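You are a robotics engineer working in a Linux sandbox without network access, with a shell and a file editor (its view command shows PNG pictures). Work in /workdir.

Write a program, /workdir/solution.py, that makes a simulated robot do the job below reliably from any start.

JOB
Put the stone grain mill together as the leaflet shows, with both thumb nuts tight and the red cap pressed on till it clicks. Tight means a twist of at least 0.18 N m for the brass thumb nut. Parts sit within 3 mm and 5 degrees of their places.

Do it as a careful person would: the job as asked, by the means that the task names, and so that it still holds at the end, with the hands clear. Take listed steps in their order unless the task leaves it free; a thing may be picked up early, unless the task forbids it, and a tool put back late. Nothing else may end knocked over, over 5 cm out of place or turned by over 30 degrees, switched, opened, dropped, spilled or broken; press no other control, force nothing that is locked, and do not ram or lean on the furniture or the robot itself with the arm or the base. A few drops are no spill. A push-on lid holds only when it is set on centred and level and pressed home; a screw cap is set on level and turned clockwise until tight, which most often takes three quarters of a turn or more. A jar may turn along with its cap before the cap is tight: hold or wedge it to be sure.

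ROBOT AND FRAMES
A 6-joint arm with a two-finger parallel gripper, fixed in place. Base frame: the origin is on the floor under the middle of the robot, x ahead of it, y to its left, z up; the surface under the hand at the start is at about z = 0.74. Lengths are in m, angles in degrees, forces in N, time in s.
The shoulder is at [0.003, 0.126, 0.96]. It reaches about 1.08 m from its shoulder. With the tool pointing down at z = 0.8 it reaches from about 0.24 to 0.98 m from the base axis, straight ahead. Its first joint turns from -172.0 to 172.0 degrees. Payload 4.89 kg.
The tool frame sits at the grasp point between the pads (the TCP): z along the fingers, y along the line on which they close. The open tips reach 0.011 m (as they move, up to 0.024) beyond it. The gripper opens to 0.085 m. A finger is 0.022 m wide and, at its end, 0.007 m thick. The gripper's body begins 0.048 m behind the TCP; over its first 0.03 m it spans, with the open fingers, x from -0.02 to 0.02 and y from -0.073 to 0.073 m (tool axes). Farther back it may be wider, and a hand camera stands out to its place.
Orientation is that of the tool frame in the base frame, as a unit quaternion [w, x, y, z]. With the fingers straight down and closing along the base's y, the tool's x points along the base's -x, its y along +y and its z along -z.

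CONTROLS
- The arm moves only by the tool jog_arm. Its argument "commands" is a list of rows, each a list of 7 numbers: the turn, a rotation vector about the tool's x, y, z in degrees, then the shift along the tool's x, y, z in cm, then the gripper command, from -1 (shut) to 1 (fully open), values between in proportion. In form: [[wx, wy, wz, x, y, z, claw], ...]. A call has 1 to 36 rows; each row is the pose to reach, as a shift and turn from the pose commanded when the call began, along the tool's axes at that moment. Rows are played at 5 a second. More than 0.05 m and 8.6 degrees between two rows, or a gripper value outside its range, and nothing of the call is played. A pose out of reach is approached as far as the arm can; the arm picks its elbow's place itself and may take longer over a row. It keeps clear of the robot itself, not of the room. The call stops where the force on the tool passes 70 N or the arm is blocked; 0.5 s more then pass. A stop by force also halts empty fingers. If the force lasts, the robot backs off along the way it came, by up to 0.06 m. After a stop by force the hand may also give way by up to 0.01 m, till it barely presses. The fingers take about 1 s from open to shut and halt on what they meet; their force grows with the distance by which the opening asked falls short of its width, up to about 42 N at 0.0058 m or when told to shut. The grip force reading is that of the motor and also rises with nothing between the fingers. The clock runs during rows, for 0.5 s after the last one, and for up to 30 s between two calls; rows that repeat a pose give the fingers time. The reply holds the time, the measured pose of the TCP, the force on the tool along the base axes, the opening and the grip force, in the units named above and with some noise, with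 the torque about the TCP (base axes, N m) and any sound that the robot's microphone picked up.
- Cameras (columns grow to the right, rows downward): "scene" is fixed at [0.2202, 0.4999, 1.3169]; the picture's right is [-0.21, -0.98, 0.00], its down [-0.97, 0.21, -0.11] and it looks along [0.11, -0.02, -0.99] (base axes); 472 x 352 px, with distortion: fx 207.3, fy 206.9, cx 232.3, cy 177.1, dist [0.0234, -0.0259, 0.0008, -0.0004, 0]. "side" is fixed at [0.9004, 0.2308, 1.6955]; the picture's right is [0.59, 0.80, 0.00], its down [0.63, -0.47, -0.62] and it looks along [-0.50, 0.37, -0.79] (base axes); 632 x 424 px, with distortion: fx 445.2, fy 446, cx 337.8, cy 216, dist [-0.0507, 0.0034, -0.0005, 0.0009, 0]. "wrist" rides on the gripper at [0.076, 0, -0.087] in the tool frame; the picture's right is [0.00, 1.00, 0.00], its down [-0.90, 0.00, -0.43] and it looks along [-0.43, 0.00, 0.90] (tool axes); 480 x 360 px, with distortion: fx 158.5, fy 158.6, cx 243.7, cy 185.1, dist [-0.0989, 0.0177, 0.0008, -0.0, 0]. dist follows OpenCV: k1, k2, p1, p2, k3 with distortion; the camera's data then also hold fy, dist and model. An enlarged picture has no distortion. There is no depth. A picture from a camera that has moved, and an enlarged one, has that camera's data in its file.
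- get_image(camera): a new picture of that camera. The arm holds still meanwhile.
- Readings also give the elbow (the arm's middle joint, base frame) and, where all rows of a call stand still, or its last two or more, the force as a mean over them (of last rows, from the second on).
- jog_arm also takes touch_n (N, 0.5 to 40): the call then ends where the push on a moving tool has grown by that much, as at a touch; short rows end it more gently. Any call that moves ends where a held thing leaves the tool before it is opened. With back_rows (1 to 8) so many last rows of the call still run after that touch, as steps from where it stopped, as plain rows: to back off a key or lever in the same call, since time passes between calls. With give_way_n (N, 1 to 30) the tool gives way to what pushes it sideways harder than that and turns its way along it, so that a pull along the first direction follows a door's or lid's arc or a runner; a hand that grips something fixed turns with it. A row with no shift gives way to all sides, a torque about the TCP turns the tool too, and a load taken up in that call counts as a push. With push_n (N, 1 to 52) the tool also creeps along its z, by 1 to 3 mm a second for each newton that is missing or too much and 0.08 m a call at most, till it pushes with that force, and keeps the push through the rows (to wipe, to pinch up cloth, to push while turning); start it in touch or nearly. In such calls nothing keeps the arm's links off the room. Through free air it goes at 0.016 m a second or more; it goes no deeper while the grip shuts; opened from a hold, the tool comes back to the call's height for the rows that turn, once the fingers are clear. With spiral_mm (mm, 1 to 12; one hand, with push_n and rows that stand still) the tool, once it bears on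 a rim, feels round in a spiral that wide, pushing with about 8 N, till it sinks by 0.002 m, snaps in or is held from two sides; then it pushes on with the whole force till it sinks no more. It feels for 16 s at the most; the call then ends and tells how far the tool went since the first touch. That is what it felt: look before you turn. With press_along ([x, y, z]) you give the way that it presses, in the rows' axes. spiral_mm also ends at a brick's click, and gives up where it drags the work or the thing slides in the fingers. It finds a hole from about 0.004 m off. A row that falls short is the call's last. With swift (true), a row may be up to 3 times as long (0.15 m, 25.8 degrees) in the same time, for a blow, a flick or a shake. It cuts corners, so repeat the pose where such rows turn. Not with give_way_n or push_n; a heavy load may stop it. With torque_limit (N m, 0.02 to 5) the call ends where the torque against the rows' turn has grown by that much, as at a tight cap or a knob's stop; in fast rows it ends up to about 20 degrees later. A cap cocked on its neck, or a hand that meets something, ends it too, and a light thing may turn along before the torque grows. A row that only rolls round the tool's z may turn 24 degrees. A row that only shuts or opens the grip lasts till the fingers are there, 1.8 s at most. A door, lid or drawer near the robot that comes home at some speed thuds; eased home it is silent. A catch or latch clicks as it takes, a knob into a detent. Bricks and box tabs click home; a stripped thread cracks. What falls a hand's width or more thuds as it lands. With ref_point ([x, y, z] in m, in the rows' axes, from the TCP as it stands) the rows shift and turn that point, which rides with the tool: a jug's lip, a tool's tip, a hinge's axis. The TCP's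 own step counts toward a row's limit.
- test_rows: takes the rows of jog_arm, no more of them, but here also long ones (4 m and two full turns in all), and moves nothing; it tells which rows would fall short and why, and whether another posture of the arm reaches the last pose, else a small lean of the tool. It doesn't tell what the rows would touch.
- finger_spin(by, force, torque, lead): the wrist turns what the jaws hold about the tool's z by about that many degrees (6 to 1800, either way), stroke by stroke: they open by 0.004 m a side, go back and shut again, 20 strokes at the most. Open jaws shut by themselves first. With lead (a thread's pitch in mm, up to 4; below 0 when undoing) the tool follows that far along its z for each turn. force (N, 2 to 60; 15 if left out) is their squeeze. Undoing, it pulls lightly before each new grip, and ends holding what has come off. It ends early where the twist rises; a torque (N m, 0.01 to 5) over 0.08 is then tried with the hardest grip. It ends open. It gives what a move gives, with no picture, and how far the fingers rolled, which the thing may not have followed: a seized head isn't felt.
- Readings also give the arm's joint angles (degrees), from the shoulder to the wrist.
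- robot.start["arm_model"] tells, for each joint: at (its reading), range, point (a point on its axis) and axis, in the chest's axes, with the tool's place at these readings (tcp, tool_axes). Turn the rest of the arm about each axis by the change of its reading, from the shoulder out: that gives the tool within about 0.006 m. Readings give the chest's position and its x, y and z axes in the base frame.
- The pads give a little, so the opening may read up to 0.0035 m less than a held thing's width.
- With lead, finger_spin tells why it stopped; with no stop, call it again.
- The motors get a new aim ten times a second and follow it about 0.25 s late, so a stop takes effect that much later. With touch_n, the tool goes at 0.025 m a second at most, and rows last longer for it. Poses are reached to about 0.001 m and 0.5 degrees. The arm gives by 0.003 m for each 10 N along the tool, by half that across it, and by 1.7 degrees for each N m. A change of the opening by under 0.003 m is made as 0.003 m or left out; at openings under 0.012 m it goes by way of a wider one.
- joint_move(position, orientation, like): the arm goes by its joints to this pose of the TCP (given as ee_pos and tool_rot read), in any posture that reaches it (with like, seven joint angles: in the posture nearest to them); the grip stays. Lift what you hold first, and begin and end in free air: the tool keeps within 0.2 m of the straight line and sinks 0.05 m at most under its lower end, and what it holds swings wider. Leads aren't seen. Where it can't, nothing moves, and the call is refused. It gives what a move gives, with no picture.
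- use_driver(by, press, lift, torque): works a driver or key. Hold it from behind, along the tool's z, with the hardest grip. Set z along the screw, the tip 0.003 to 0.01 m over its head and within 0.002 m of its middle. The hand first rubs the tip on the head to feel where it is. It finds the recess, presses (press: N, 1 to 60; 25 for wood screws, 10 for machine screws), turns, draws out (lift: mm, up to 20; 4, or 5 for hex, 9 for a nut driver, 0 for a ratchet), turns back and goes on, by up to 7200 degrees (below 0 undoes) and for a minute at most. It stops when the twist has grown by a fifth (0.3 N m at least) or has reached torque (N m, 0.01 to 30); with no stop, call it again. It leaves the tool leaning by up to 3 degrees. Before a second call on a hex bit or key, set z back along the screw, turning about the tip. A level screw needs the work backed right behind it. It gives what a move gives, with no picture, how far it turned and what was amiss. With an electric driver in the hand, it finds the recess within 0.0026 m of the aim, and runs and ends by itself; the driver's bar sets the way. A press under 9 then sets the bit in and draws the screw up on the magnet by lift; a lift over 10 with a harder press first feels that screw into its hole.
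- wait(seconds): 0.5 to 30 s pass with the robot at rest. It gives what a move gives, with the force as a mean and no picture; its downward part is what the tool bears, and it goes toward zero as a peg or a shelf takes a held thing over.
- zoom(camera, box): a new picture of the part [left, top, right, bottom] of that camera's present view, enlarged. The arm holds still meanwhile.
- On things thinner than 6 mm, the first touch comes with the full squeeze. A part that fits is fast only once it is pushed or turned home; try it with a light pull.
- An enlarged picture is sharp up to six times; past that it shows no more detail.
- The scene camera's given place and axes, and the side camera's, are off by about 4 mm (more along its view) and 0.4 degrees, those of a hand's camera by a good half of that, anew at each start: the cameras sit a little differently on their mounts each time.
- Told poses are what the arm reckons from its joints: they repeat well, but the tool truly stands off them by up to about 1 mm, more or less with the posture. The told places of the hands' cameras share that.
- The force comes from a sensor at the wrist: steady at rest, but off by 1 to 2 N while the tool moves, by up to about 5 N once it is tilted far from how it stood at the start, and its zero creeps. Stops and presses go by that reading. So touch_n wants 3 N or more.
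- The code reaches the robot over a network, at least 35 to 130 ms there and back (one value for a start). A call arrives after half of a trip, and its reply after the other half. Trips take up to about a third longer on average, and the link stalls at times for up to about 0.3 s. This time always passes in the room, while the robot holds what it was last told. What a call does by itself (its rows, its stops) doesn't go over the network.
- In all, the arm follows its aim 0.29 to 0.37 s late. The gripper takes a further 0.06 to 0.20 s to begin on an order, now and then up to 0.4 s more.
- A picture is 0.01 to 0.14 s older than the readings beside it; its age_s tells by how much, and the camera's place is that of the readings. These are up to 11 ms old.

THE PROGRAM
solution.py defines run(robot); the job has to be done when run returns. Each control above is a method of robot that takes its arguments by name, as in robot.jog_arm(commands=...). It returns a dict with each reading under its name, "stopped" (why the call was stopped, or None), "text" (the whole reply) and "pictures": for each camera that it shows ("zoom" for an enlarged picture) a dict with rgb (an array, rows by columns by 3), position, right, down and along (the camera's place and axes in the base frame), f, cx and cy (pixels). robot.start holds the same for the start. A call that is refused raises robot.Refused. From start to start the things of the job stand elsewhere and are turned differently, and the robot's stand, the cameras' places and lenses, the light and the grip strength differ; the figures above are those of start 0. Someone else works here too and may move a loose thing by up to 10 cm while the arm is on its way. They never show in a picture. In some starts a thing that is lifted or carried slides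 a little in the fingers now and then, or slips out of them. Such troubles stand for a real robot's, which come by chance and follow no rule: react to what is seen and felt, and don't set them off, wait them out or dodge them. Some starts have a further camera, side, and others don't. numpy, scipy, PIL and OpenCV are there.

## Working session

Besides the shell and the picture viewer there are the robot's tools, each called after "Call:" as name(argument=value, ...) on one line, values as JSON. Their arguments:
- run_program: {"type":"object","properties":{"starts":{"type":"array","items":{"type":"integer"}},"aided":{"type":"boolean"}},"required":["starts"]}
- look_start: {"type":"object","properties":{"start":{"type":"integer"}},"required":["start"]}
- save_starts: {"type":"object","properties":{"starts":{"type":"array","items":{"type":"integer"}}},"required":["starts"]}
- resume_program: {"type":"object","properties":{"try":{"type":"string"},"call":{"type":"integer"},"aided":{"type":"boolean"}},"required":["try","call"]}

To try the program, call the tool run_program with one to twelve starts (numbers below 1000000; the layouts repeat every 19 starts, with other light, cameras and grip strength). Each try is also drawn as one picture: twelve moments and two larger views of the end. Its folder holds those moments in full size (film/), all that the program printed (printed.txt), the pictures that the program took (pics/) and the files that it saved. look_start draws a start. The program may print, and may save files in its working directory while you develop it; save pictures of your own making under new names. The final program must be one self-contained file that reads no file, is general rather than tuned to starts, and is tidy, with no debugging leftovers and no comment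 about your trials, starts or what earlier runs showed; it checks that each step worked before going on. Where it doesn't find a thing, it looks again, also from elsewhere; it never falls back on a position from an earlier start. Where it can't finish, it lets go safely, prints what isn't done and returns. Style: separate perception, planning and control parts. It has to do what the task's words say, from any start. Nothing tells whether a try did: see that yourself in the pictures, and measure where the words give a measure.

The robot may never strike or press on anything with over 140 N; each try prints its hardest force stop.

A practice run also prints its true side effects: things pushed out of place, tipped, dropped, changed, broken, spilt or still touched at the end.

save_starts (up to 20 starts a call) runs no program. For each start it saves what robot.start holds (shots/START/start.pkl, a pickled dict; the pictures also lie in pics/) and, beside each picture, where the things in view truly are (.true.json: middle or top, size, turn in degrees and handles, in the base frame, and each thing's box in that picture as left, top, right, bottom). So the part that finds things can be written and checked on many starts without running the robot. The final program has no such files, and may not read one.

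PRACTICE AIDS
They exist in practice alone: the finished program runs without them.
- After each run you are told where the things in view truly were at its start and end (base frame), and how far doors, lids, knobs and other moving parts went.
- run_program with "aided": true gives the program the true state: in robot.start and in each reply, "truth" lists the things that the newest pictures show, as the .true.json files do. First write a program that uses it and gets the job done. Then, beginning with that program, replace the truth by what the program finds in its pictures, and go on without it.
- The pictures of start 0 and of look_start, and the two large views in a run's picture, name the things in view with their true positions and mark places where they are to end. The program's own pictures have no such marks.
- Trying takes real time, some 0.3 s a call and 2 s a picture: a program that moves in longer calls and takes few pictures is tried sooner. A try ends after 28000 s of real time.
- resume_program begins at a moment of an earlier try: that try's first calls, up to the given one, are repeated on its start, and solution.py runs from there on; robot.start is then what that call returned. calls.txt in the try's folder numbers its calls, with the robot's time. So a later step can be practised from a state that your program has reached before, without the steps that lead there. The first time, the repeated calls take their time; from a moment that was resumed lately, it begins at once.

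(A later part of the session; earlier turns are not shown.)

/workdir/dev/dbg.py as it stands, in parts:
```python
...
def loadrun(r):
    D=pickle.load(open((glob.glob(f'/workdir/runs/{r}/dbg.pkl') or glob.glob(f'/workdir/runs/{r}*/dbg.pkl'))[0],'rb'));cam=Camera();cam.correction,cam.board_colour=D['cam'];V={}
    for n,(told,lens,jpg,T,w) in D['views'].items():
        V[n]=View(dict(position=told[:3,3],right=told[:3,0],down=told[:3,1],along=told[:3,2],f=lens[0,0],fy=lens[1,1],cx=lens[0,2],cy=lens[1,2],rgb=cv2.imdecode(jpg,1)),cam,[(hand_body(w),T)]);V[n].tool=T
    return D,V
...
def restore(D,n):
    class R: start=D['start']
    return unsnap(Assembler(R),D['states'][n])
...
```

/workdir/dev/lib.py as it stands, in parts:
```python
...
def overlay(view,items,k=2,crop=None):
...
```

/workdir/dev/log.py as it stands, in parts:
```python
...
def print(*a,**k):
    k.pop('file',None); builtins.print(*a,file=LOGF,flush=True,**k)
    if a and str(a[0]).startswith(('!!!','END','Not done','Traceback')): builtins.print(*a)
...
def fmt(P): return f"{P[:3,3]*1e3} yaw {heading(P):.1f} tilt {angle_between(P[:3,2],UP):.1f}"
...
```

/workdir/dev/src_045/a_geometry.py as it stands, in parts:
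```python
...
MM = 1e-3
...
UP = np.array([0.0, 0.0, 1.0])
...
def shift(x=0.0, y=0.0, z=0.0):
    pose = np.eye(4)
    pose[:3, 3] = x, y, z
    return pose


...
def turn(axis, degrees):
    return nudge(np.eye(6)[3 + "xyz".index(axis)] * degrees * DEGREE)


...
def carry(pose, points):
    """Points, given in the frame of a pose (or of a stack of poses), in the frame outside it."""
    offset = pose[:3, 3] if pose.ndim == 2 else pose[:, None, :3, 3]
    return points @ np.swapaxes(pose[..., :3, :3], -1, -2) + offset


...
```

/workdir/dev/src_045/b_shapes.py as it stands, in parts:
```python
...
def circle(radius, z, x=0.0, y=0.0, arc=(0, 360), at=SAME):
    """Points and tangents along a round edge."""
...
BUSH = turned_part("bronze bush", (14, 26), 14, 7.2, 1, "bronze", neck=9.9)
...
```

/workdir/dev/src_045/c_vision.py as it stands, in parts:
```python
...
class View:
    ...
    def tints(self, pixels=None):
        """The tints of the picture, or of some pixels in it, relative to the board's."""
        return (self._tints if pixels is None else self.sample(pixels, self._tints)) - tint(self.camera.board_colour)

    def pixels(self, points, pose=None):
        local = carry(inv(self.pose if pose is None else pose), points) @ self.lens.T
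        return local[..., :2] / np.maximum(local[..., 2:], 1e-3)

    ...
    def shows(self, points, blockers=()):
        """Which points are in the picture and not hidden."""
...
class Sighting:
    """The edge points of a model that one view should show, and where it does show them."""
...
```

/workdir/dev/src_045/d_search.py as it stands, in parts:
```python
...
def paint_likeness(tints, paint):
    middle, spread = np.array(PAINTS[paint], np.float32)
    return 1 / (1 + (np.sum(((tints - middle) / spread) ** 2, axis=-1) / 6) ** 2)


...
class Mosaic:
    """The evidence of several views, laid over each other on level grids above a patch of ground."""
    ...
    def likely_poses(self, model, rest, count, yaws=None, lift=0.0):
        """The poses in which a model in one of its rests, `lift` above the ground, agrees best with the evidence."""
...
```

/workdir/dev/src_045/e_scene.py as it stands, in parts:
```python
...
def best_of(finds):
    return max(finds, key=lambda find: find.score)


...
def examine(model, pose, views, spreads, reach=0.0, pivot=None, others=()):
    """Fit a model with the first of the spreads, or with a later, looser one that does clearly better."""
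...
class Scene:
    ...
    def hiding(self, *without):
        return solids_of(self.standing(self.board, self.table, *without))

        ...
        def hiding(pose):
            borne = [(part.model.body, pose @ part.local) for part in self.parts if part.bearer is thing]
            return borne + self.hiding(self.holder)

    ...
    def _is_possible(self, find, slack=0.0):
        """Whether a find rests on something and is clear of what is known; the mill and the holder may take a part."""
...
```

```bash
cd /workdir; cat > dev/t206.py <<'E'
exec(open('/workdir/dev/dbg.py').read().split("if __name__")[0])
D,V=loadrun('046_start218')
A=restore(D,93);S=A.scene
th=[t for t in S.parts if t.model is BUSH][0]
print(fmt(th.pose),th.middle,th.tumbled)
ns=[n for n in V if 93<n<128];print(ns)
P=np.array([.343,.59,.765])
ims=[]
for n in ns:
    v=V[n];p=v.pixels(P[None])[0].astype(int);print(n,p,v.rgb.shape,v.eye)
    im=np.array(overlay(v,[]))
    if 0<=p[0]<v.rgb.shape[1] and 0<=p[1]<v.rgb.shape[0]:
        c=cv2.copyMakeBorder(v.rgb.astype('u1'),60,60,60,60,0)[p[1]:p[1]+120,p[0]:p[0]+120]; ims.append(cv2.resize(c,(360,360),interpolation=cv2.INTER_CUBIC))
cv2.imwrite('m1.png',np.vstack([np.hstack((ims+[ims[0]*0]*12)[i:i+4]) for i in (0,4,8)])[...,::-1])
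E
python3 dev/t206.py; cat src/b_shapes.py | sed -n 1,140p
```

```text
[368.2  587.32 794.81] yaw -98.66 tilt 0.09 [0.37 0.59 0.81] True
[96, 98, 100, 102, 104, 106, 108, 110, 112, 114, 116, 118, 120, 122, 124, 126]
96 [237 154] (358, 480, 3) [0.45 0.59 1.18]
98 [253 174] (358, 480, 3) [0.31 0.49 1.18]
100 [250 186] (358, 480, 3) [0.29 0.71 1.18]
102 [ 48 203] (358, 480, 3) [0.12 0.56 1.16]
104 [215 204] (358, 480, 3) [0.32 0.56 1.16]
106 [380 205] (358, 480, 3) [0.52 0.56 1.16]
108 [213 437] (358, 480, 3) [0.72 0.56 1.16]
110 [313 383] (358, 480, 3) [0.64 0.69 1.21]
112 [324 227] (358, 480, 3) [0.42 0.74 1.21]
114 [210 -13] (358, 480, 3) [0.15 0.74 1.21]
116 [-36 131] (358, 480, 3) [0.04 0.64 1.16]
118 [143 132] (358, 480, 3) [0.24 0.64 1.16]
120 [319 132] (358, 480, 3) [0.44 0.64 1.16]
122 [268 393] (358, 480, 3) [0.64 0.64 1.16]
124 [494 210] (358, 480, 3) [0.53 0.71 1.21]
126 [356  48] (358, 480, 3) [0.32 0.75 1.21]
# ======================================================================================
# Shapes, in mm: the hand, the workplace, and the mill's parts as they stand when fitted
# ======================================================================================

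OPEN = 85 * MM
PAD_HALF_WIDTH = 11 * MM
CAMERA_IN_HAND = np.array([76, 0, -87]) * MM
LENS = shift(*CAMERA_IN_HAND) @ turn("y", -25.5)


def tip_reach(width):
    """How far the fingertips reach beyond the TCP at an opening; they swing on links."""
    return np.sqrt((57.5 * MM) ** 2 - (width / 2 - 5.7 * MM) ** 2) - 33 * MM


@lru_cache(maxsize=60)
def _hand(width):
    gap, tip = width / 2, tip_reach(width * MM) / MM
    solids = []
    for side in (1, -1):
        joint, knuckle = (0, side * (gap + 25.5), tip - 51), (0, side * (55 + width / 7.5), -66)
        solids += [Block((-11, 11), (side * gap, side * (gap + 7.5)), (tip - 37.5, tip)),
                   Block((-8, 8), (side * gap, side * (gap + 14)), (tip - 37.5, tip - 7)),
                   strut((0, side * (gap + 8), tip - 33), joint, 17, 13),
                   strut((0, side * (gap + 7.5), tip - 40), (0, side * 13, -80), 39, 12),
                   strut(joint, knuckle, 27, 14), strut(knuckle, (0, side * 30, -84), 27, 16)]
    return Body(solids + [Block((-20, 20), (-40, 40), (-100, -55)), Round((-100, -78), (38, 26)),
                          Round((-200, -100), 40), Block((-46, -20), (-15, 15), (-125, -80)),
                          strut((37, 0, -122), (72, 0, -104), 14, 12), Block((-13, 13), (-13, 13), (-26, -1), LENS)])


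def hand_body(width):
    """The gripper and its camera in the tool frame, at an opening."""
    return _hand(int(np.clip(round(width / MM), 0, 85)))


def circle(radius, z, x=0.0, y=0.0, arc=(0, 360), at=SAME):
    """Points and tangents along a round edge."""
    count = int(np.clip((arc[1] - arc[0]) * DEGREE * radius / 1.5, 20, 90))
    angles = np.linspace(*arc, count, endpoint=False) * DEGREE
    cos, sin, zero = np.cos(angles), np.sin(angles), np.zeros(count)
    points = carry(at, np.c_[x + radius * cos, y + radius * sin, z + zero] * MM)
    return points, np.c_[-sin, cos, zero] @ at[:3, :3].T


def line(first, last, at=SAME):
    """Points and tangents along a straight edge."""
    first, last = carry(at, np.array([first, last]) * MM)
    count = int(np.clip(norm(last - first) / (1.5 * MM), 6, 30))
    shares = (np.arange(count)[:, None] + 1) / (count + 1)
    return first + shares * (last - first), np.tile(unit(last - first), (count, 1))


def rectangle(x, y, z, corner=0.0, at=SAME):
    """The four straight edges of a rectangle, short of its rounded corners."""
    return ([line((x[0] + corner, side, z), (x[1] - corner, side, z), at) for side in y] +
            [line((side, y[0] + corner, z), (side, y[1] - corner, z), at) for side in x])


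def square(half, z):
    return rectangle((-half, half), (-half, half), z)


def lying(height, roll=90):
    """The rest of a part that is rolled over, its origin that high above the ground."""
    return shift(z=height * MM) @ turn("x", roll)


class Model:
    """A shape: its solids, the edges that show in pictures, and the round solids whose flanks show.

    It looks the same after a turn by `period` degrees about its z (0: after any turn) and, if it is `reversible`,
    upside down. `rests` are the poses in which it may stand or lie; the edges of its `underside` show only from below.
    """

    def __init__(self, name, solids, edges, flanks=(), period=360, rests=(SAME,), underside=(), reversible=False):
        self.name, self.body, self.edges, self.underside = name, Body(solids), edges, underside
        self.flanks, self.period, self.rests = [solids[index] for index in flanks], period, rests
        self.height, self.reversible = self.body.high[2], reversible
        self.flip = about(self.body.middle, turn("x", 180))

    @cached_property
    def dabs(self):
        """(paint, points) pairs that cover the painted solids."""
        return [(solid.paint, solid.skin(self.body.radius / 9)) for solid in self.body.solids if solid.paint]

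    def edges_from(self, eye):
        """All edge points and tangents as they lie for an eye at the given place."""
        edges = [*self.edges, *(self.underside if eye[2] < 0 else ())]
        for solid in self.flanks:
            x, y, z = carry(solid.back, eye)
            cosine = (solid.outer[0] + solid.flare * (z - solid.z[0])) / (np.hypot(x, y) + 1e-9)
            for side in (-1, 1) if abs(cosine) < 0.7 else ():
                angle = np.arctan2(y, x) + side * np.arccos(cosine)
                ends = np.c_[solid.outer * np.cos(angle), solid.outer * np.sin(angle), solid.z]
                edges.append(line(*ends / MM, solid.at))
        return np.vstack([edge[0] for edge in edges]), np.vstack([edge[1] for edge in edges])

    def turned(self, pose, step=10):
        """All poses in which the shape lies just as in the given one."""
        return [pose @ way_up @ turn("z", angle) for way_up in ((SAME, self.flip) if self.reversible else (SAME,))
                for angle in range(0, 360, self.period or step)]


def turned_part(name, z, outer, inner, bevel, paint, neck=0):
    """A tube with bevelled ends, which may stand on a narrower neck; a long neck may touch the ground as it lies."""
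    foot, top = z
    solids = [Round((foot, top - bevel), outer, inner, paint=paint),
              Round((top - bevel, top), (outer, outer - bevel), (inner, inner + bevel), paint=paint)]
    edges = [circle(outer - bevel, top), circle(outer, top - bevel), circle(inner + bevel, top),
             circle(inner, top - bevel), circle(outer, foot + bevel)]
    underside, rests = [circle(outer - bevel, foot), circle(inner + bevel, 0)], [SAME, lying(outer)]
    if neck:
        solids.append(Round((0, foot), neck, inner, paint=paint))
        edges.append(circle(neck, bevel))
        underside += [circle(neck - bevel, 0), circle(neck, foot)]
        rests.append(lying(top, 180))
    if 2 * foot > top:
        rests.append(lying(neck - bevel / 2, np.arctan2(foot, outer - neck) / DEGREE))
    return Model(name, solids, edges, range(0, len(solids), 2), 0, rests, underside, reversible=not neck)


TABLE_HEIGHT = 0.74
POSTS = (68, -68)
PLATE, SHOULDER, POST_TOP = 61, 121, 198
KNOB_AXIS = shift(z=18.5 * MM) @ turn("x", 90)
CRANK_KNOB = shift(89 * MM)
SHEET = turn("x", 60)

BOARD = Model("board", [Block((-419, 419), (-169, 169), (-12, -2), paint="board")],
              rectangle((-419, 419), (-169, 169), 0), period=180)
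LEAFLET = Model("leaflet",
                [Block((-210, 210), (0, 297), (-4, 0), SHEET, "paper"), Block((-210, 210), (0, 195), (-4, 0))],
                rectangle((-210, 210), (0, 297), 0, at=SHEET))
# The table top, and the space beside and behind the board that is left to other things.
TABLE = Model("table", [Block((-900, 900), (-200, 460), (-60, -13)), Block((-900, 900), (450, 500), (0, 900)),
                        Block((-900, -500), (-200, 460), (-11, 110)), Block((520, 900), (-200, 460), (-11, 70)),
                        Block((-900, -280), (240, 460), (-11, 110))], [])
CORRIDOR = Model("way of the flour catcher", [Block((-65, 65), (-200, -70), (0, 100))], [])
HOLDER = Model("holder", [Block((-27, 163), (-28, 28), (0, 20), paint="beech")],
```

View /workdir/m1.png

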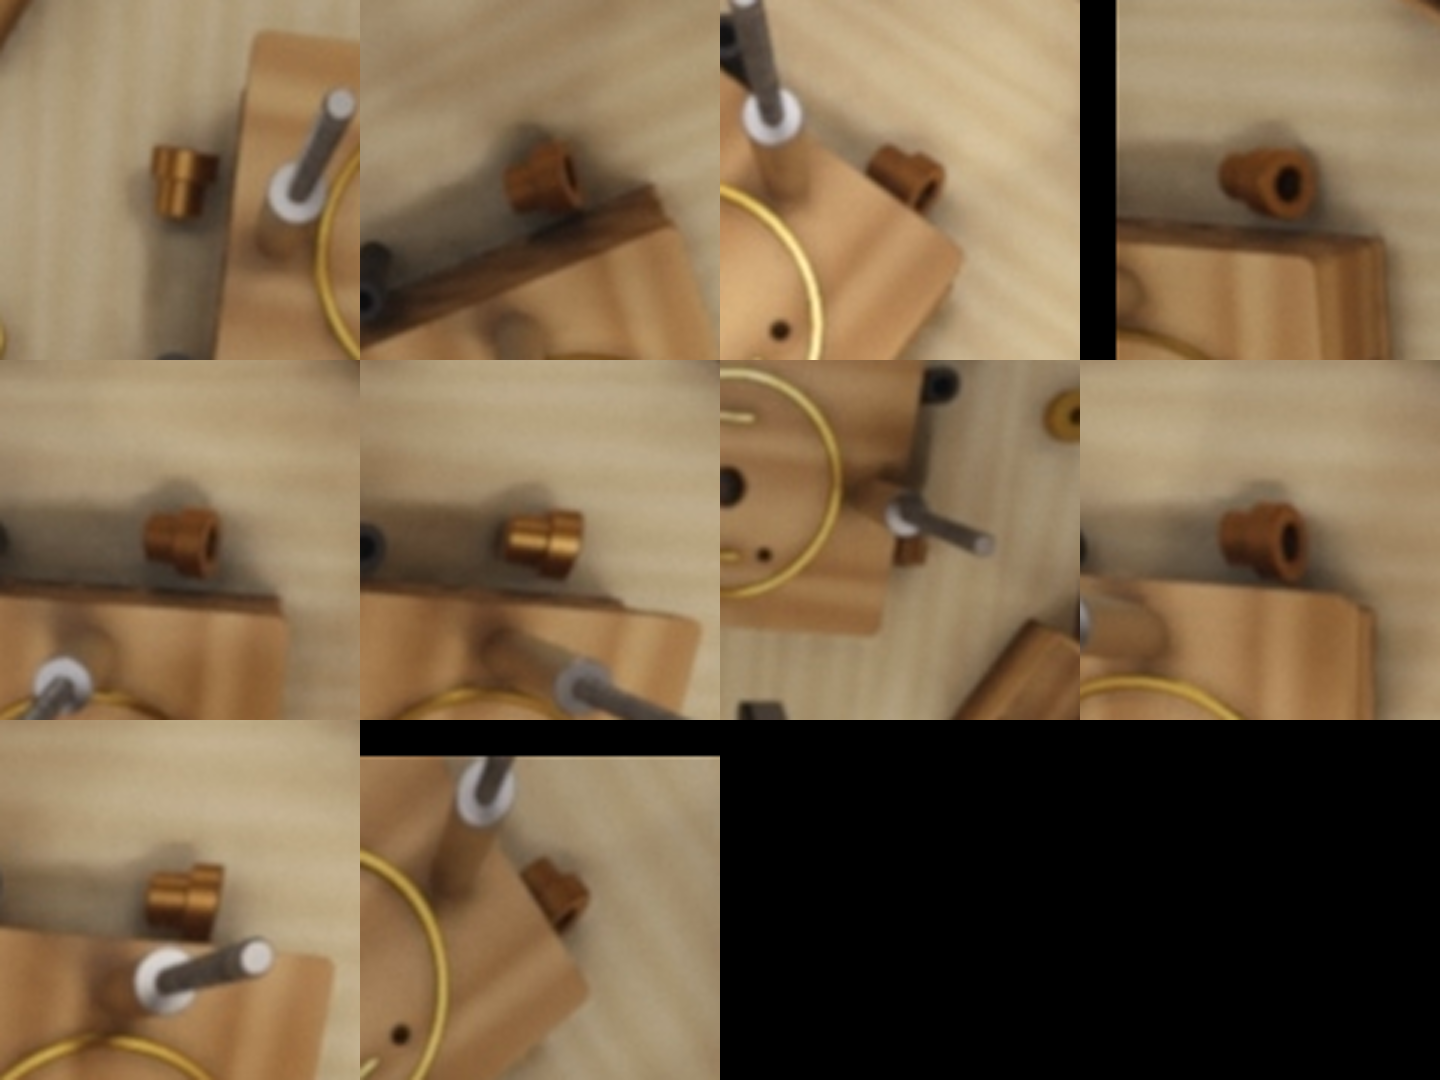

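```bash
cd /workdir; cat > dev/t207.py <<'E'
exec(open('/workdir/dev/dbg.py').read().split("if __name__")[0])
D,V=loadrun('046_start218')
A=restore(D,93);S=A.scene
th=[t for t in S.parts if t.model is BUSH][0]
P=np.array([.343,.59,.765])
vs=[V[n] for n in (96,98,100)]
F=[]
for yaw in range(0,360,20):
    p=turn('z',yaw)@BUSH.rests[3]; m=carry(p,BUSH.body.middle); p=shift(P[0]-m[0],P[1]-m[1],S.ground)@p
    F.append(examine(BUSH,p,vs,S.RESTING,4*MM,others=S.hiding(S.holder)))
f=best_of(F);print(fmt(f.pose),f[2:],f.sure,S._is_possible(f))
for n in (96,98,100,102,104,106,118,120):
    v=V[n];T=[]
    for paint,pts in BUSH.dabs:
        pts=carry(f.pose,pts);sh=pts[v.shows(pts,[(BUSH.body,f.pose),*S.hiding(S.holder)])]
        if len(sh):T.append(v.tints(v.pixels(sh)))
    if T: T=np.vstack(T);print(n,len(T),np.percentile(T,[20,50,80],axis=0).T.round(2).tolist(),paint_likeness(T,'bronze').mean())
last=th.middle*[1,1,0]+S.ground*UP
mos=Mosaic(vs,last[:2]-.22,last[:2]+.22,S.ground)
for r in range(4):
    print(r,[ (carry(p,BUSH.body.middle)[:2]*1e3).round().tolist() for p in mos.likely_poses(BUSH,r,8)])
E
python3 dev/t207.py; grep -n "def tints" -A14 src/c_vision.py
```

```text
[355.6  588.21 761.29] yaw -96.95 tilt 73.89 (0.4854681985323137, np.float64(0.6220202800569802), 0.9490909090909091) False True
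96 819 [[-0.78, -0.47, -0.29], [0.08, 0.13, 0.19], [0.06, 0.14, 0.26]] 0.58938795
98 480 [[-1.11, -0.85, -0.73], [0.16, 0.24, 0.32], [0.08, 0.19, 0.29]] 0.61748785
100 390 [[-0.68, -0.51, -0.19], [0.09, 0.21, 0.29], [0.07, 0.19, 0.31]] 0.6977215
102 743 [[-0.96, -0.79, -0.66], [0.17, 0.29, 0.33], [0.16, 0.3, 0.39]] 0.65084374
104 477 [[-0.91, -0.73, -0.53], [0.1, 0.21, 0.3], [0.04, 0.16, 0.29]] 0.59864575
106 480 [[-0.99, -0.59, -0.27], [0.09, 0.17, 0.24], [0.05, 0.17, 0.34]] 0.58859766
118 521 [[-1.03, -0.83, -0.57], [0.13, 0.27, 0.33], [0.06, 0.19, 0.3]] 0.55560786
120 575 [[-0.72, -0.39, -0.21], [0.06, 0.12, 0.2], [0.04, 0.12, 0.25]] 0.5447709
0 [[182.0, 777.0], [198.0, 529.0], [256.0, 463.0], [198.0, 749.0], [192.0, 769.0], [342.0, 589.0], [570.0, 503.0]]
1 [[253.0, 468.0], [253.0, 463.0], [201.0, 528.0], [233.0, 480.0], [269.0, 492.0], [179.0, 779.0], [265.0, 478.0], [248.0, 464.0]]
2 [[198.0, 531.0], [342.0, 589.0], [184.0, 775.0], [196.0, 767.0], [254.0, 463.0], [574.0, 503.0], [198.0, 751.0]]
3 [[253.0, 474.0], [271.0, 494.0], [257.0, 470.0], [214.0, 517.0], [187.0, 756.0], [238.0, 487.0], [250.0, 466.0], [201.0, 528.0]]
55:    def tints(self, pixels=None):
56-        """The tints of the picture, or of some pixels in it, relative to the board's."""
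57-        return (self._tints if pixels is None else self.sample(pixels, self._tints)) - tint(self.camera.board_colour)
58-
59-    def pixels(self, points, pose=None):
60-        local = carry(inv(self.pose if pose is None else pose), points) @ self.lens.T
61-        return local[..., :2] / np.maximum(local[..., 2:], 1e-3)
62-
63-    def scale(self, point):
64-        """Pixels to the metre at a point."""
65-        return self.lens[0, 0] / max(carry(inv(self.pose), point)[2], 0.02)
66-
67-    def sample(self, pixels, image=None):
68-        flat = pixels.reshape(len(pixels), -1, 2).astype(np.float32)
69-        values = cv2.remap(self.rgb if image is None else image, flat, None, cv2.INTER_LINEAR,
```

```bash
cd /workdir; cat >> dev/t207.py <<'E'
def crops(vs,poses,P,k=4,h=45):
    rows=[]
    for model,pose in poses:
        ims=[]
        for v in vs:
            p=v.pixels(P[None])[0].astype(int)
            c=cv2.copyMakeBorder(v.rgb.astype('u1'),h,h,h,h,0)[p[1]:p[1]+2*h,p[0]:p[0]+2*h]; c=cv2.resize(c,None,fx=k,fy=k,interpolation=cv2.INTER_CUBIC)
            s=Sighting(v,model,pose,S.hiding(S.holder))
            if len(s):
                for q in (v.pixels(carry(pose,s.points))-p+h+.5)*k-.5: cv2.circle(c,tuple(q.round().astype(int)),1,(0,255,0),-1)
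            ims.append(c)
        rows.append(np.hstack(ims))
    cv2.imwrite('m1.png',np.vstack(rows)[...,::-1])
F.sort(key=lambda f:-f.score)
for g in F[:6]: print(fmt(g.pose),carry(g.pose,BUSH.body.middle),g[2:])
crops([V[n] for n in (96,98,100,102,104)],[(BUSH,g.pose) for g in F[:2]],P)
E
python3 dev/t207.py | tail -6; cat src/c_vision.py
```

```text
[355.6  588.21 761.29] yaw -96.95 tilt 73.89 [0.34 0.59 0.76] (0.4854681985323137, np.float64(0.6220202800569802), 0.9490909090909091)
[355.67 588.09 761.07] yaw -97.37 tilt 74.08 [0.34 0.59 0.76] (0.47983400634249024, np.float64(0.6324782209937903), 0.9490909090909091)
[355.61 588.27 761.28] yaw -96.72 tilt 73.89 [0.34 0.59 0.76] (0.4726562594205748, np.float64(0.6222680501423948), 0.9490909090909091)
[340.09 604.01 761.38] yaw 6.70 tilt 82.65 [0.34 0.59 0.76] (0.4327373108534867, np.float64(0.6402417181609535), 0.8254545454545454)
[336.74 576.89 762.  ] yaw 158.69 tilt 73.70 [0.34 0.59 0.77] (0.4444053198713014, np.float64(0.513188787392998), 0.9527272727272728)
[339.34 603.5  761.35] yaw 13.00 tilt 73.76 [0.34 0.59 0.76] (0.3947321412548185, np.float64(0.6349181229323926), 0.84)
# ======================================================================================
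# Perception: fitting a shape's edges to pictures
# ======================================================================================

class Camera:
    """What all views share: the camera's true place relative to its told place, and the colour of the board."""

    SPREAD = np.array([3 * MM] * 3 + [0.3 * DEGREE] * 3)

    def __init__(self):
        self.correction = SAME
        self.board_colour = np.array([165.0, 140.0, 105.0])


def tint(colours):
    """Brightness, redness and yellowness, as logarithms."""
    return (np.log(colours + 8) @ np.array([[1 / 3, 1, 0], [1 / 3, -1, 1], [1 / 3, 0, -1]])).astype(np.float32)


def camera_pose(picture):
    pose = shift(*picture["position"])
    pose[:3, :3] = Rotation.from_matrix(np.c_[picture["right"], picture["down"], picture["along"]]).as_matrix()
    return pose


class View:
    """One undistorted picture, the place it was taken from, and the (body, pose) pairs that the arm held before it."""

    def __init__(self, picture, camera, blockers=()):
        self.told, self.camera, self.blockers = camera_pose(picture), camera, list(blockers)
        self.lens = np.array([[picture["f"], 0, picture["cx"]],
                              [0, picture.get("fy", picture["f"]), picture["cy"]], [0, 0, 1]])
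        self.rgb = picture["rgb"].astype(np.float32)

    @property
    def pose(self):
        return self.told @ self.camera.correction

    @property
    def eye(self):
        return self.pose[:3, 3]

    @cached_property
    def slopes(self):
        """The picture's structure tensor (xx, xy, yy), as contrast per pixel."""
        smooth = cv2.GaussianBlur(self.rgb, (0, 0), 0.9)
        level = cv2.GaussianBlur(self.rgb.mean(axis=2), (0, 0), 2.5)[..., None] + 25
        dx, dy = (cv2.Sobel(smooth, cv2.CV_32F, *order, scale=1 / 8) / level for order in ((1, 0), (0, 1)))
        return np.dstack([(dx * dx).sum(axis=2), (dx * dy).sum(axis=2), (dy * dy).sum(axis=2)])

    @cached_property
    def _tints(self):
        return tint(cv2.GaussianBlur(self.rgb, (0, 0), 1.2))

    def tints(self, pixels=None):
        """The tints of the picture, or of some pixels in it, relative to the board's."""
        return (self._tints if pixels is None else self.sample(pixels, self._tints)) - tint(self.camera.board_colour)

    def pixels(self, points, pose=None):
        local = carry(inv(self.pose if pose is None else pose), points) @ self.lens.T
        return local[..., :2] / np.maximum(local[..., 2:], 1e-3)

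    def scale(self, point):
        """Pixels to the metre at a point."""
        return self.lens[0, 0] / max(carry(inv(self.pose), point)[2], 0.02)

    def sample(self, pixels, image=None):
        flat = pixels.reshape(len(pixels), -1, 2).astype(np.float32)
        values = cv2.remap(self.rgb if image is None else image, flat, None, cv2.INTER_LINEAR,
                           borderMode=cv2.BORDER_REPLICATE)
        return values.reshape(*pixels.shape[:-1], -1)

    def shows(self, points, blockers=()):
        """Which points are in the picture and not hidden."""
        pixels = self.pixels(points)
        shown = ((pixels >= 3) & (pixels < np.array(self.rgb.shape[1::-1]) - 4)).all(axis=-1)
        for body, pose in [*blockers, *self.blockers]:
            if shown.any():
                back = inv(pose)
                shown[shown] = ~body.hides(carry(back, points[shown]), carry(back, self.eye))
        return shown


def edge_likeness(tensor, normal):
    """From 0 to 1: how plainly a structure tensor shows an edge with the given normal."""
    x, y = normal[..., 0], normal[..., 1]
    across = tensor[..., 0] * x * x + 2 * tensor[..., 1] * x * y + tensor[..., 2] * y * y
    contrast = np.sqrt(np.maximum(across - 3 * (tensor[..., 0] + tensor[..., 2] - across), 0))
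    return contrast / (contrast + 0.05)


class Sighting:
    """The edge points of a model that one view should show, and where it does show them."""

    def __init__(self, view, model, pose, others=()):
        points, tangents = model.edges_from(carry(inv(pose), view.eye))
        shown = view.shows(carry(pose, points), [(model.body, pose), *others])
        self.view, self.points, self.tangents = view, points[shown], tangents[shown]
        self.found = self.normals = self.weights = None
        self.scale = view.scale(carry(pose, self.points.mean(axis=0) if shown.any() else model.body.middle))

    def __len__(self):
        return len(self.points)

    def expected(self, pose):
        pixels = self.view.pixels(carry(pose, self.points))
        along = unit(self.view.pixels(carry(pose, self.points + 0.1 * MM * self.tangents)) - pixels)
        return pixels, np.c_[-along[:, 1], along[:, 0]]

    def slide(self, pose, reach):
        """Match the outline as a whole, moved about the picture by up to `reach` metres."""
        pixels, normals = self.expected(pose)
        span = reach * self.scale
        moves = grid(*[spaced(-span, span, max(1.0, span / 24))] * 2)
        some = slice(None, None, len(self) // 250 + 1)
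        tensors = self.view.sample(pixels[some, None] + moves, self.view.slopes)
        scores = edge_likeness(tensors, normals[some, None]).mean(axis=0)
        best = moves[np.argmax(scores * (1 - 0.15 * np.sum(moves ** 2, axis=1) / span ** 2))]
        self.found, self.normals, self.weights = pixels + best, normals, np.ones(len(self))

    def seek(self, pose, span):
        """Match each point with the plainest edge within about `span` pixels across it."""
        pixels, normals = self.expected(pose)
        across = np.arange(-np.ceil(span) - 4, np.ceil(span) + 4.1, 0.5)
        width = np.clip(0.5 * MM * self.scale, 1, 3)
        along = np.linspace(-width, width, 5)[:, None, None] * np.c_[normals[:, 1], -normals[:, 0]]
        lines = pixels[:, None] + across[:, None] * normals[:, None]
        profiles = np.mean([self.view.sample(lines + offset[:, None]) for offset in along], axis=0)
        contrast = norm(gaussian_filter1d(profiles, 1.6, axis=1, order=1), axis=2) * 2
        contrast /= profiles.mean(axis=(1, 2))[:, None] + 25
        peaks = (contrast >= np.roll(contrast, 1, 1)) & (contrast > np.roll(contrast, -1, 1))
        peaks &= np.abs(across) < span + 1.5
        best = np.argmax(peaks * np.sqrt(contrast) * np.exp(-0.5 * (across / span) ** 2), axis=1)
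        rows = np.arange(len(self))
        left, middle, right = (contrast[rows, np.clip(best + k, 0, len(across) - 1)] for k in (-1, 0, 1))
        offsets = across[best] + 0.25 * (right - left) / np.maximum(2 * middle - left - right, 1e-9)
        self.weights = peaks[rows, best] * middle ** 2 / (middle ** 2 + 0.04 ** 2)
        self.found, self.normals = pixels + np.where(self.weights > 0, offsets, 0)[:, None] * normals, normals

    def misses(self, pose, seen_from=None):
        return np.sum((self.view.pixels(carry(pose, self.points), seen_from) - self.found) * self.normals, axis=1)

    def apart(self, first, second):
        """How far apart, in metres, the outlines of two poses lie in the picture."""
        pixels, normals = self.expected(first)
        return np.sqrt(np.mean(np.sum((self.expected(second)[0] - pixels) * normals, axis=1) ** 2)) / self.scale

    def common_errors(self):
        """How the misses change with errors that the whole outline shares: two small shifts and a swelling."""
        offsets = self.found - self.found.mean(axis=0)
        swelling = np.sum(offsets * self.normals, axis=1) / norm(offsets, axis=1).mean()
        return np.vstack([0.08 * self.normals.T, 0.15 * swelling]) * MM * self.scale

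    def support(self, pose):
        """For each point, from 0 to 1: how well the picture bears it out."""
        pixels, normals = self.expected(pose)
        across = np.array([-1, -0.5, 0, 0.5, 1])[:, None] * max(0.7, 0.3 * MM * self.scale)
        tensors = self.view.sample(pixels[:, None] + across * normals[:, None], self.view.slopes)
        return edge_likeness(tensors, normals[:, None]).max(axis=1)


def leeway(x, y, z, roll, pitch, yaw):
    """How far a pose may be off: three shifts in mm and three turns in degrees."""
    return np.array([x * MM, y * MM, z * MM, roll * DEGREE, pitch * DEGREE, yaw * DEGREE]) + 1e-7


def adjust(sightings, pose, belief, spread, pivot, tolerance, camera):
    """Weighted least squares for a pose, and for the camera's correction if a camera is given."""
    probes = [nudge(step) for step in np.eye(6) * 1e-5]
    spread = np.r_[spread, camera.SPREAD] if camera else spread
    for _ in range(3):
        frame = pose @ pivot
        strayed = step_between(belief @ pivot, frame)
        if camera:
            strayed = np.r_[strayed, step_between(SAME, camera.correction)]
        matrix, vector = np.diag(spread ** -2.0), -strayed / spread ** 2
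        for sighting in sightings:
            misses = sighting.misses(pose)
            moved = [sighting.misses(frame @ probe @ inv(pivot)) for probe in probes]
            if camera:
                moved += [sighting.misses(pose, sighting.view.pose @ probe) for probe in probes]
            slopes, common = (np.array(moved) - misses) / 1e-5, sighting.common_errors()
            weights = sighting.weights / (1 + (misses / tolerance) ** 2) ** 2 * min(1, 60 / len(sighting)) / 0.5 ** 2
            shared = np.linalg.solve((common * weights) @ common.T + np.eye(3), common * weights)
            gains = slopes * weights - (slopes * weights) @ common.T @ shared
            matrix += gains @ slopes.T
            vector -= gains @ misses
        step = np.linalg.solve(matrix, vector)
        pose = frame @ nudge(step[:6]) @ inv(pivot)
        if camera:
            camera.correction = camera.correction @ nudge(step[6:])
    return pose


def fit(model, pose, views, spread, reach=0.0, pivot=SAME, others=(), camera=None):
    """The pose near the given one that best explains the views, and its support from 0 to 1.

    The pose strays from the given one by about `spread`, in the frame `pivot` of the model.
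    The outline is first sought within `reach` metres. `others` are (body, pose) pairs that may hide it.
    The support is NaN where the views show too little of the model.
    """
    belief = pose

    def sight():
        return [seen for seen in (Sighting(view, model, pose, others) for view in views) if len(seen) >= 12]

    if reach:
        sightings = sight()
        for sighting in sightings:
            sighting.slide(pose, reach)
        pose = adjust(sightings, pose, belief, spread, pivot, 50.0, camera)
    sightings = sight()
    if not sightings:
        return pose, np.nan
    for span in (4.0, 3.0, 2.0, 1.5, 1.5):
        for sighting in sightings:
            sighting.seek(pose, span)
        pose = adjust(sightings, pose, belief, spread, pivot, span, camera)
    return pose, float(np.concatenate([sighting.support(pose) for sighting in sightings]).mean())
```

View /workdir/m1.png

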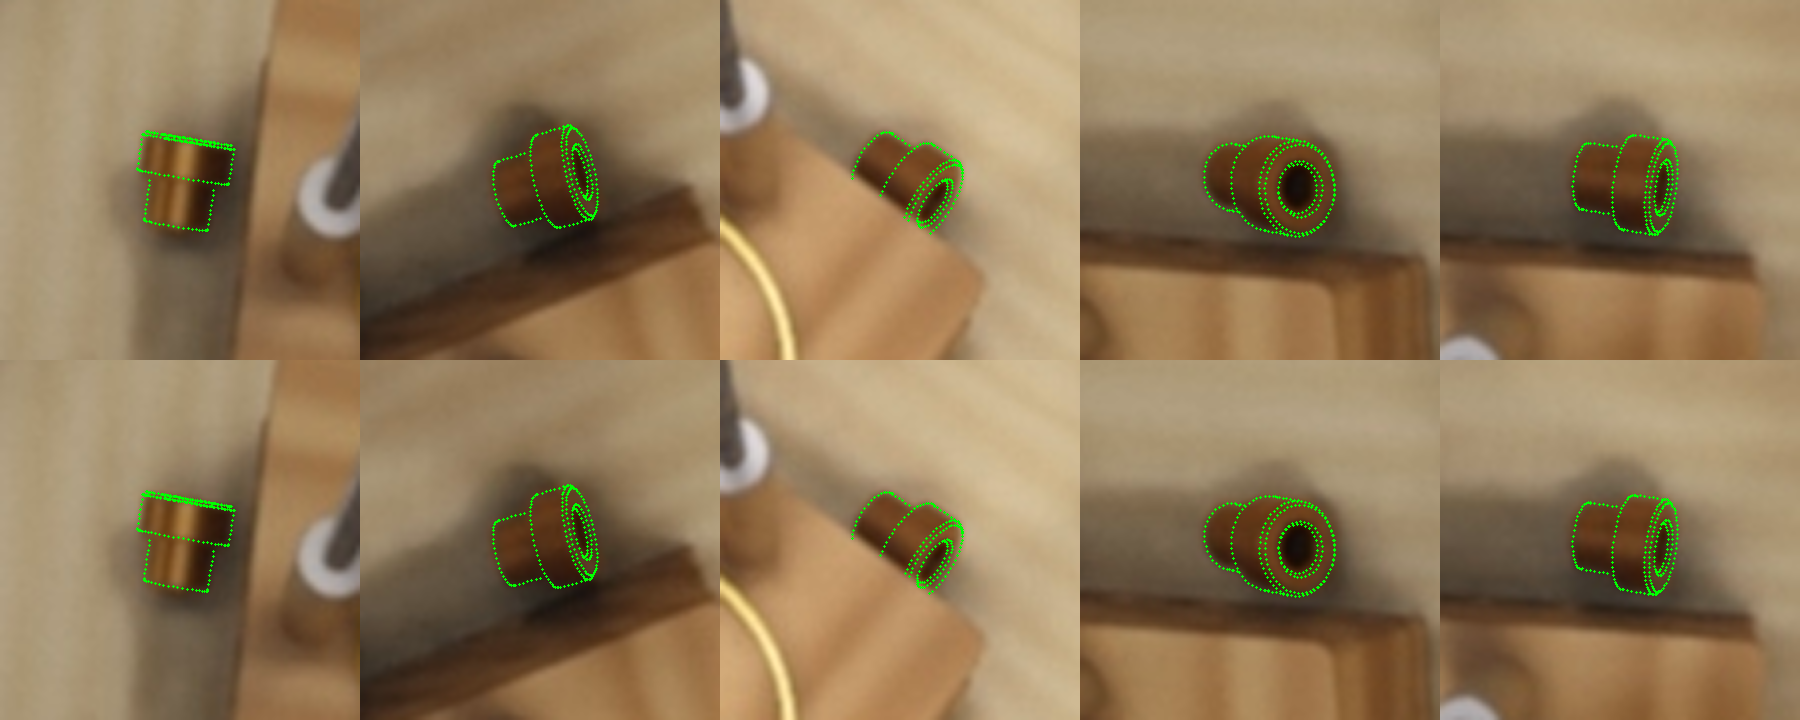

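```bash
cd /workdir; cat dev/searches.py; cat dev/unsnap.py; cat dev/lib.py; ls runs | cut -c1-3 | uniq -c | tr '\n' ' '; grep -l "^find_missing" runs/0[34]*/log.txt | wc -l; grep -h "STILL MISSING\| found \[" runs/0[34]*/log.txt | awk '{print $1,$2}' | sort | uniq -c | sort -rn | head -30
```

```text
import sys,glob,json,os,re
def searches(r):
    P=[(int(os.path.basename(f).split('_')[0]),json.load(open(f))) for f in glob.glob(r+'/pics/*_zoom.json')];P.sort(key=lambda p:p[0])
    hits=[i for i,(n,j) in enumerate(P) if i>14 and abs(j['position'][2]-1.172)<0.006 and 250<j['f']<460]
    first=[i for i in hits if i-1 not in hits and i+1 in hits]
    sweeps=[P[i][0] for i,(n,j) in enumerate(P) if i>16 and abs(j['position'][2]-1.152)<0.005 and 280<j['f']<420 and abs(P[i-1][1]['position'][2]-1.152)>0.005 and i+1<len(P) and abs(P[i+1][1]['position'][2]-1.152)<0.005]
    return P,first,sweeps
if __name__=='__main__':
  for r in sys.argv[1:]:
    P,first,sw=searches(r)
    log=[l.strip() for l in open(r+'/log.txt') if l.startswith('!!!')] if os.path.exists(r+'/log.txt') else ''
    print(r,[P[i][0] for i in first],'sweeps',sw,[l[12:60]+l[-5:] for l in log])
def unsnap(w,S):
    sc=w.scene
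    w.arm.reading,w.arm.aim,w.arm.opening=S['reading'],S['aim'],S['opening'];sc.camera.correction,sc.camera.board_colour=S['cam']
    for t,(l,b,m,*tu) in zip((*sc.fixtures,sc.stand,sc.holder,*sc.parts),S['things']):
        t.local,t.bearer,t.missing,t.tumbled=l,{'stand':sc.stand,'arm':w.arm,None:None}[b],m,any(tu)
        if b=='arm':
            w.held,w.hold=t,HOLDS[t.model][S['hold']]; w.grip=Grip(t,w.arm.pose,w.hold.width)
            w.grip.pinch,w.grip.seen,w.grip.edges=S.get('grip') or (S['pinch'],S['seen'],0)
    w.placed={STEPS[k]:sc.parts[v] for k,v in S.get('placed',{}).items()};w.arm.loaded=w.held is not None
    w.fast={STEPS[k] for k in S.get('fast',[])}
    return w
import pickle,sys,glob,time
sys.path.insert(0,'/workdir/dev');from sheet import *
for f in sorted(glob.glob('/workdir/src/*.py')): exec(compile(open(f).read(),f,'exec'))
np.set_printoptions(precision=2,suppress=True,linewidth=200)
def overlay(view,items,k=2,crop=None):
    im=cv2.resize(view.rgb.astype('u1'),None,fx=k,fy=k,interpolation=cv2.INTER_CUBIC);A=[]
    for model,pose in items:
        s=Sighting(view,model,pose)
        if not len(s): continue
        px=s.expected(pose)[0];A.append(px)
        for p in px: cv2.circle(im,(int((p[0]+.5)*k*16-8),int((p[1]+.5)*k*16-8)),12,(0,255,255),-1,cv2.LINE_AA,4)
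    if crop and A:
        A=np.vstack(A);lo=np.maximum((A.min(0)-crop)*k,0).astype(int);hi=((A.max(0)+crop)*k).astype(int);im=im[lo[1]:hi[1],lo[0]:hi[0]]
    return im
def fmt(P):
    return f"{P[:3,3]*1e3} yaw {heading(P):.2f} tilt {angle_between(P[:3,2],UP):.2f}"
      1 002       1 003       1 004       6 005       4 006       1 007       1 008       1 009       3 010       8 011       8 012       1 013       2 014       1 015       2 016       2 017       1 018       2 019       2 020       2 021       4 022       8 023       1 024       1 025       8 026      12 027       6 028       1 029       1 030      12 031       1 032       1 033      12 034      12 035       1 036       1 037      12 038      12 039      12 040       1 041      12 042      12 043       1 044       1 045       8 046 72
     38 thumb nut
     38 spindle found
     30 bronze bush
     26 sleeve found
     23 stand found
     21 bed stone
     14 crank found
     10 casing found
      8 bridge bar
      7 hopper STILL
      6 hopper found
      6 flour catcher
      5 runner stone
      4 white ring
      4 red cap
```

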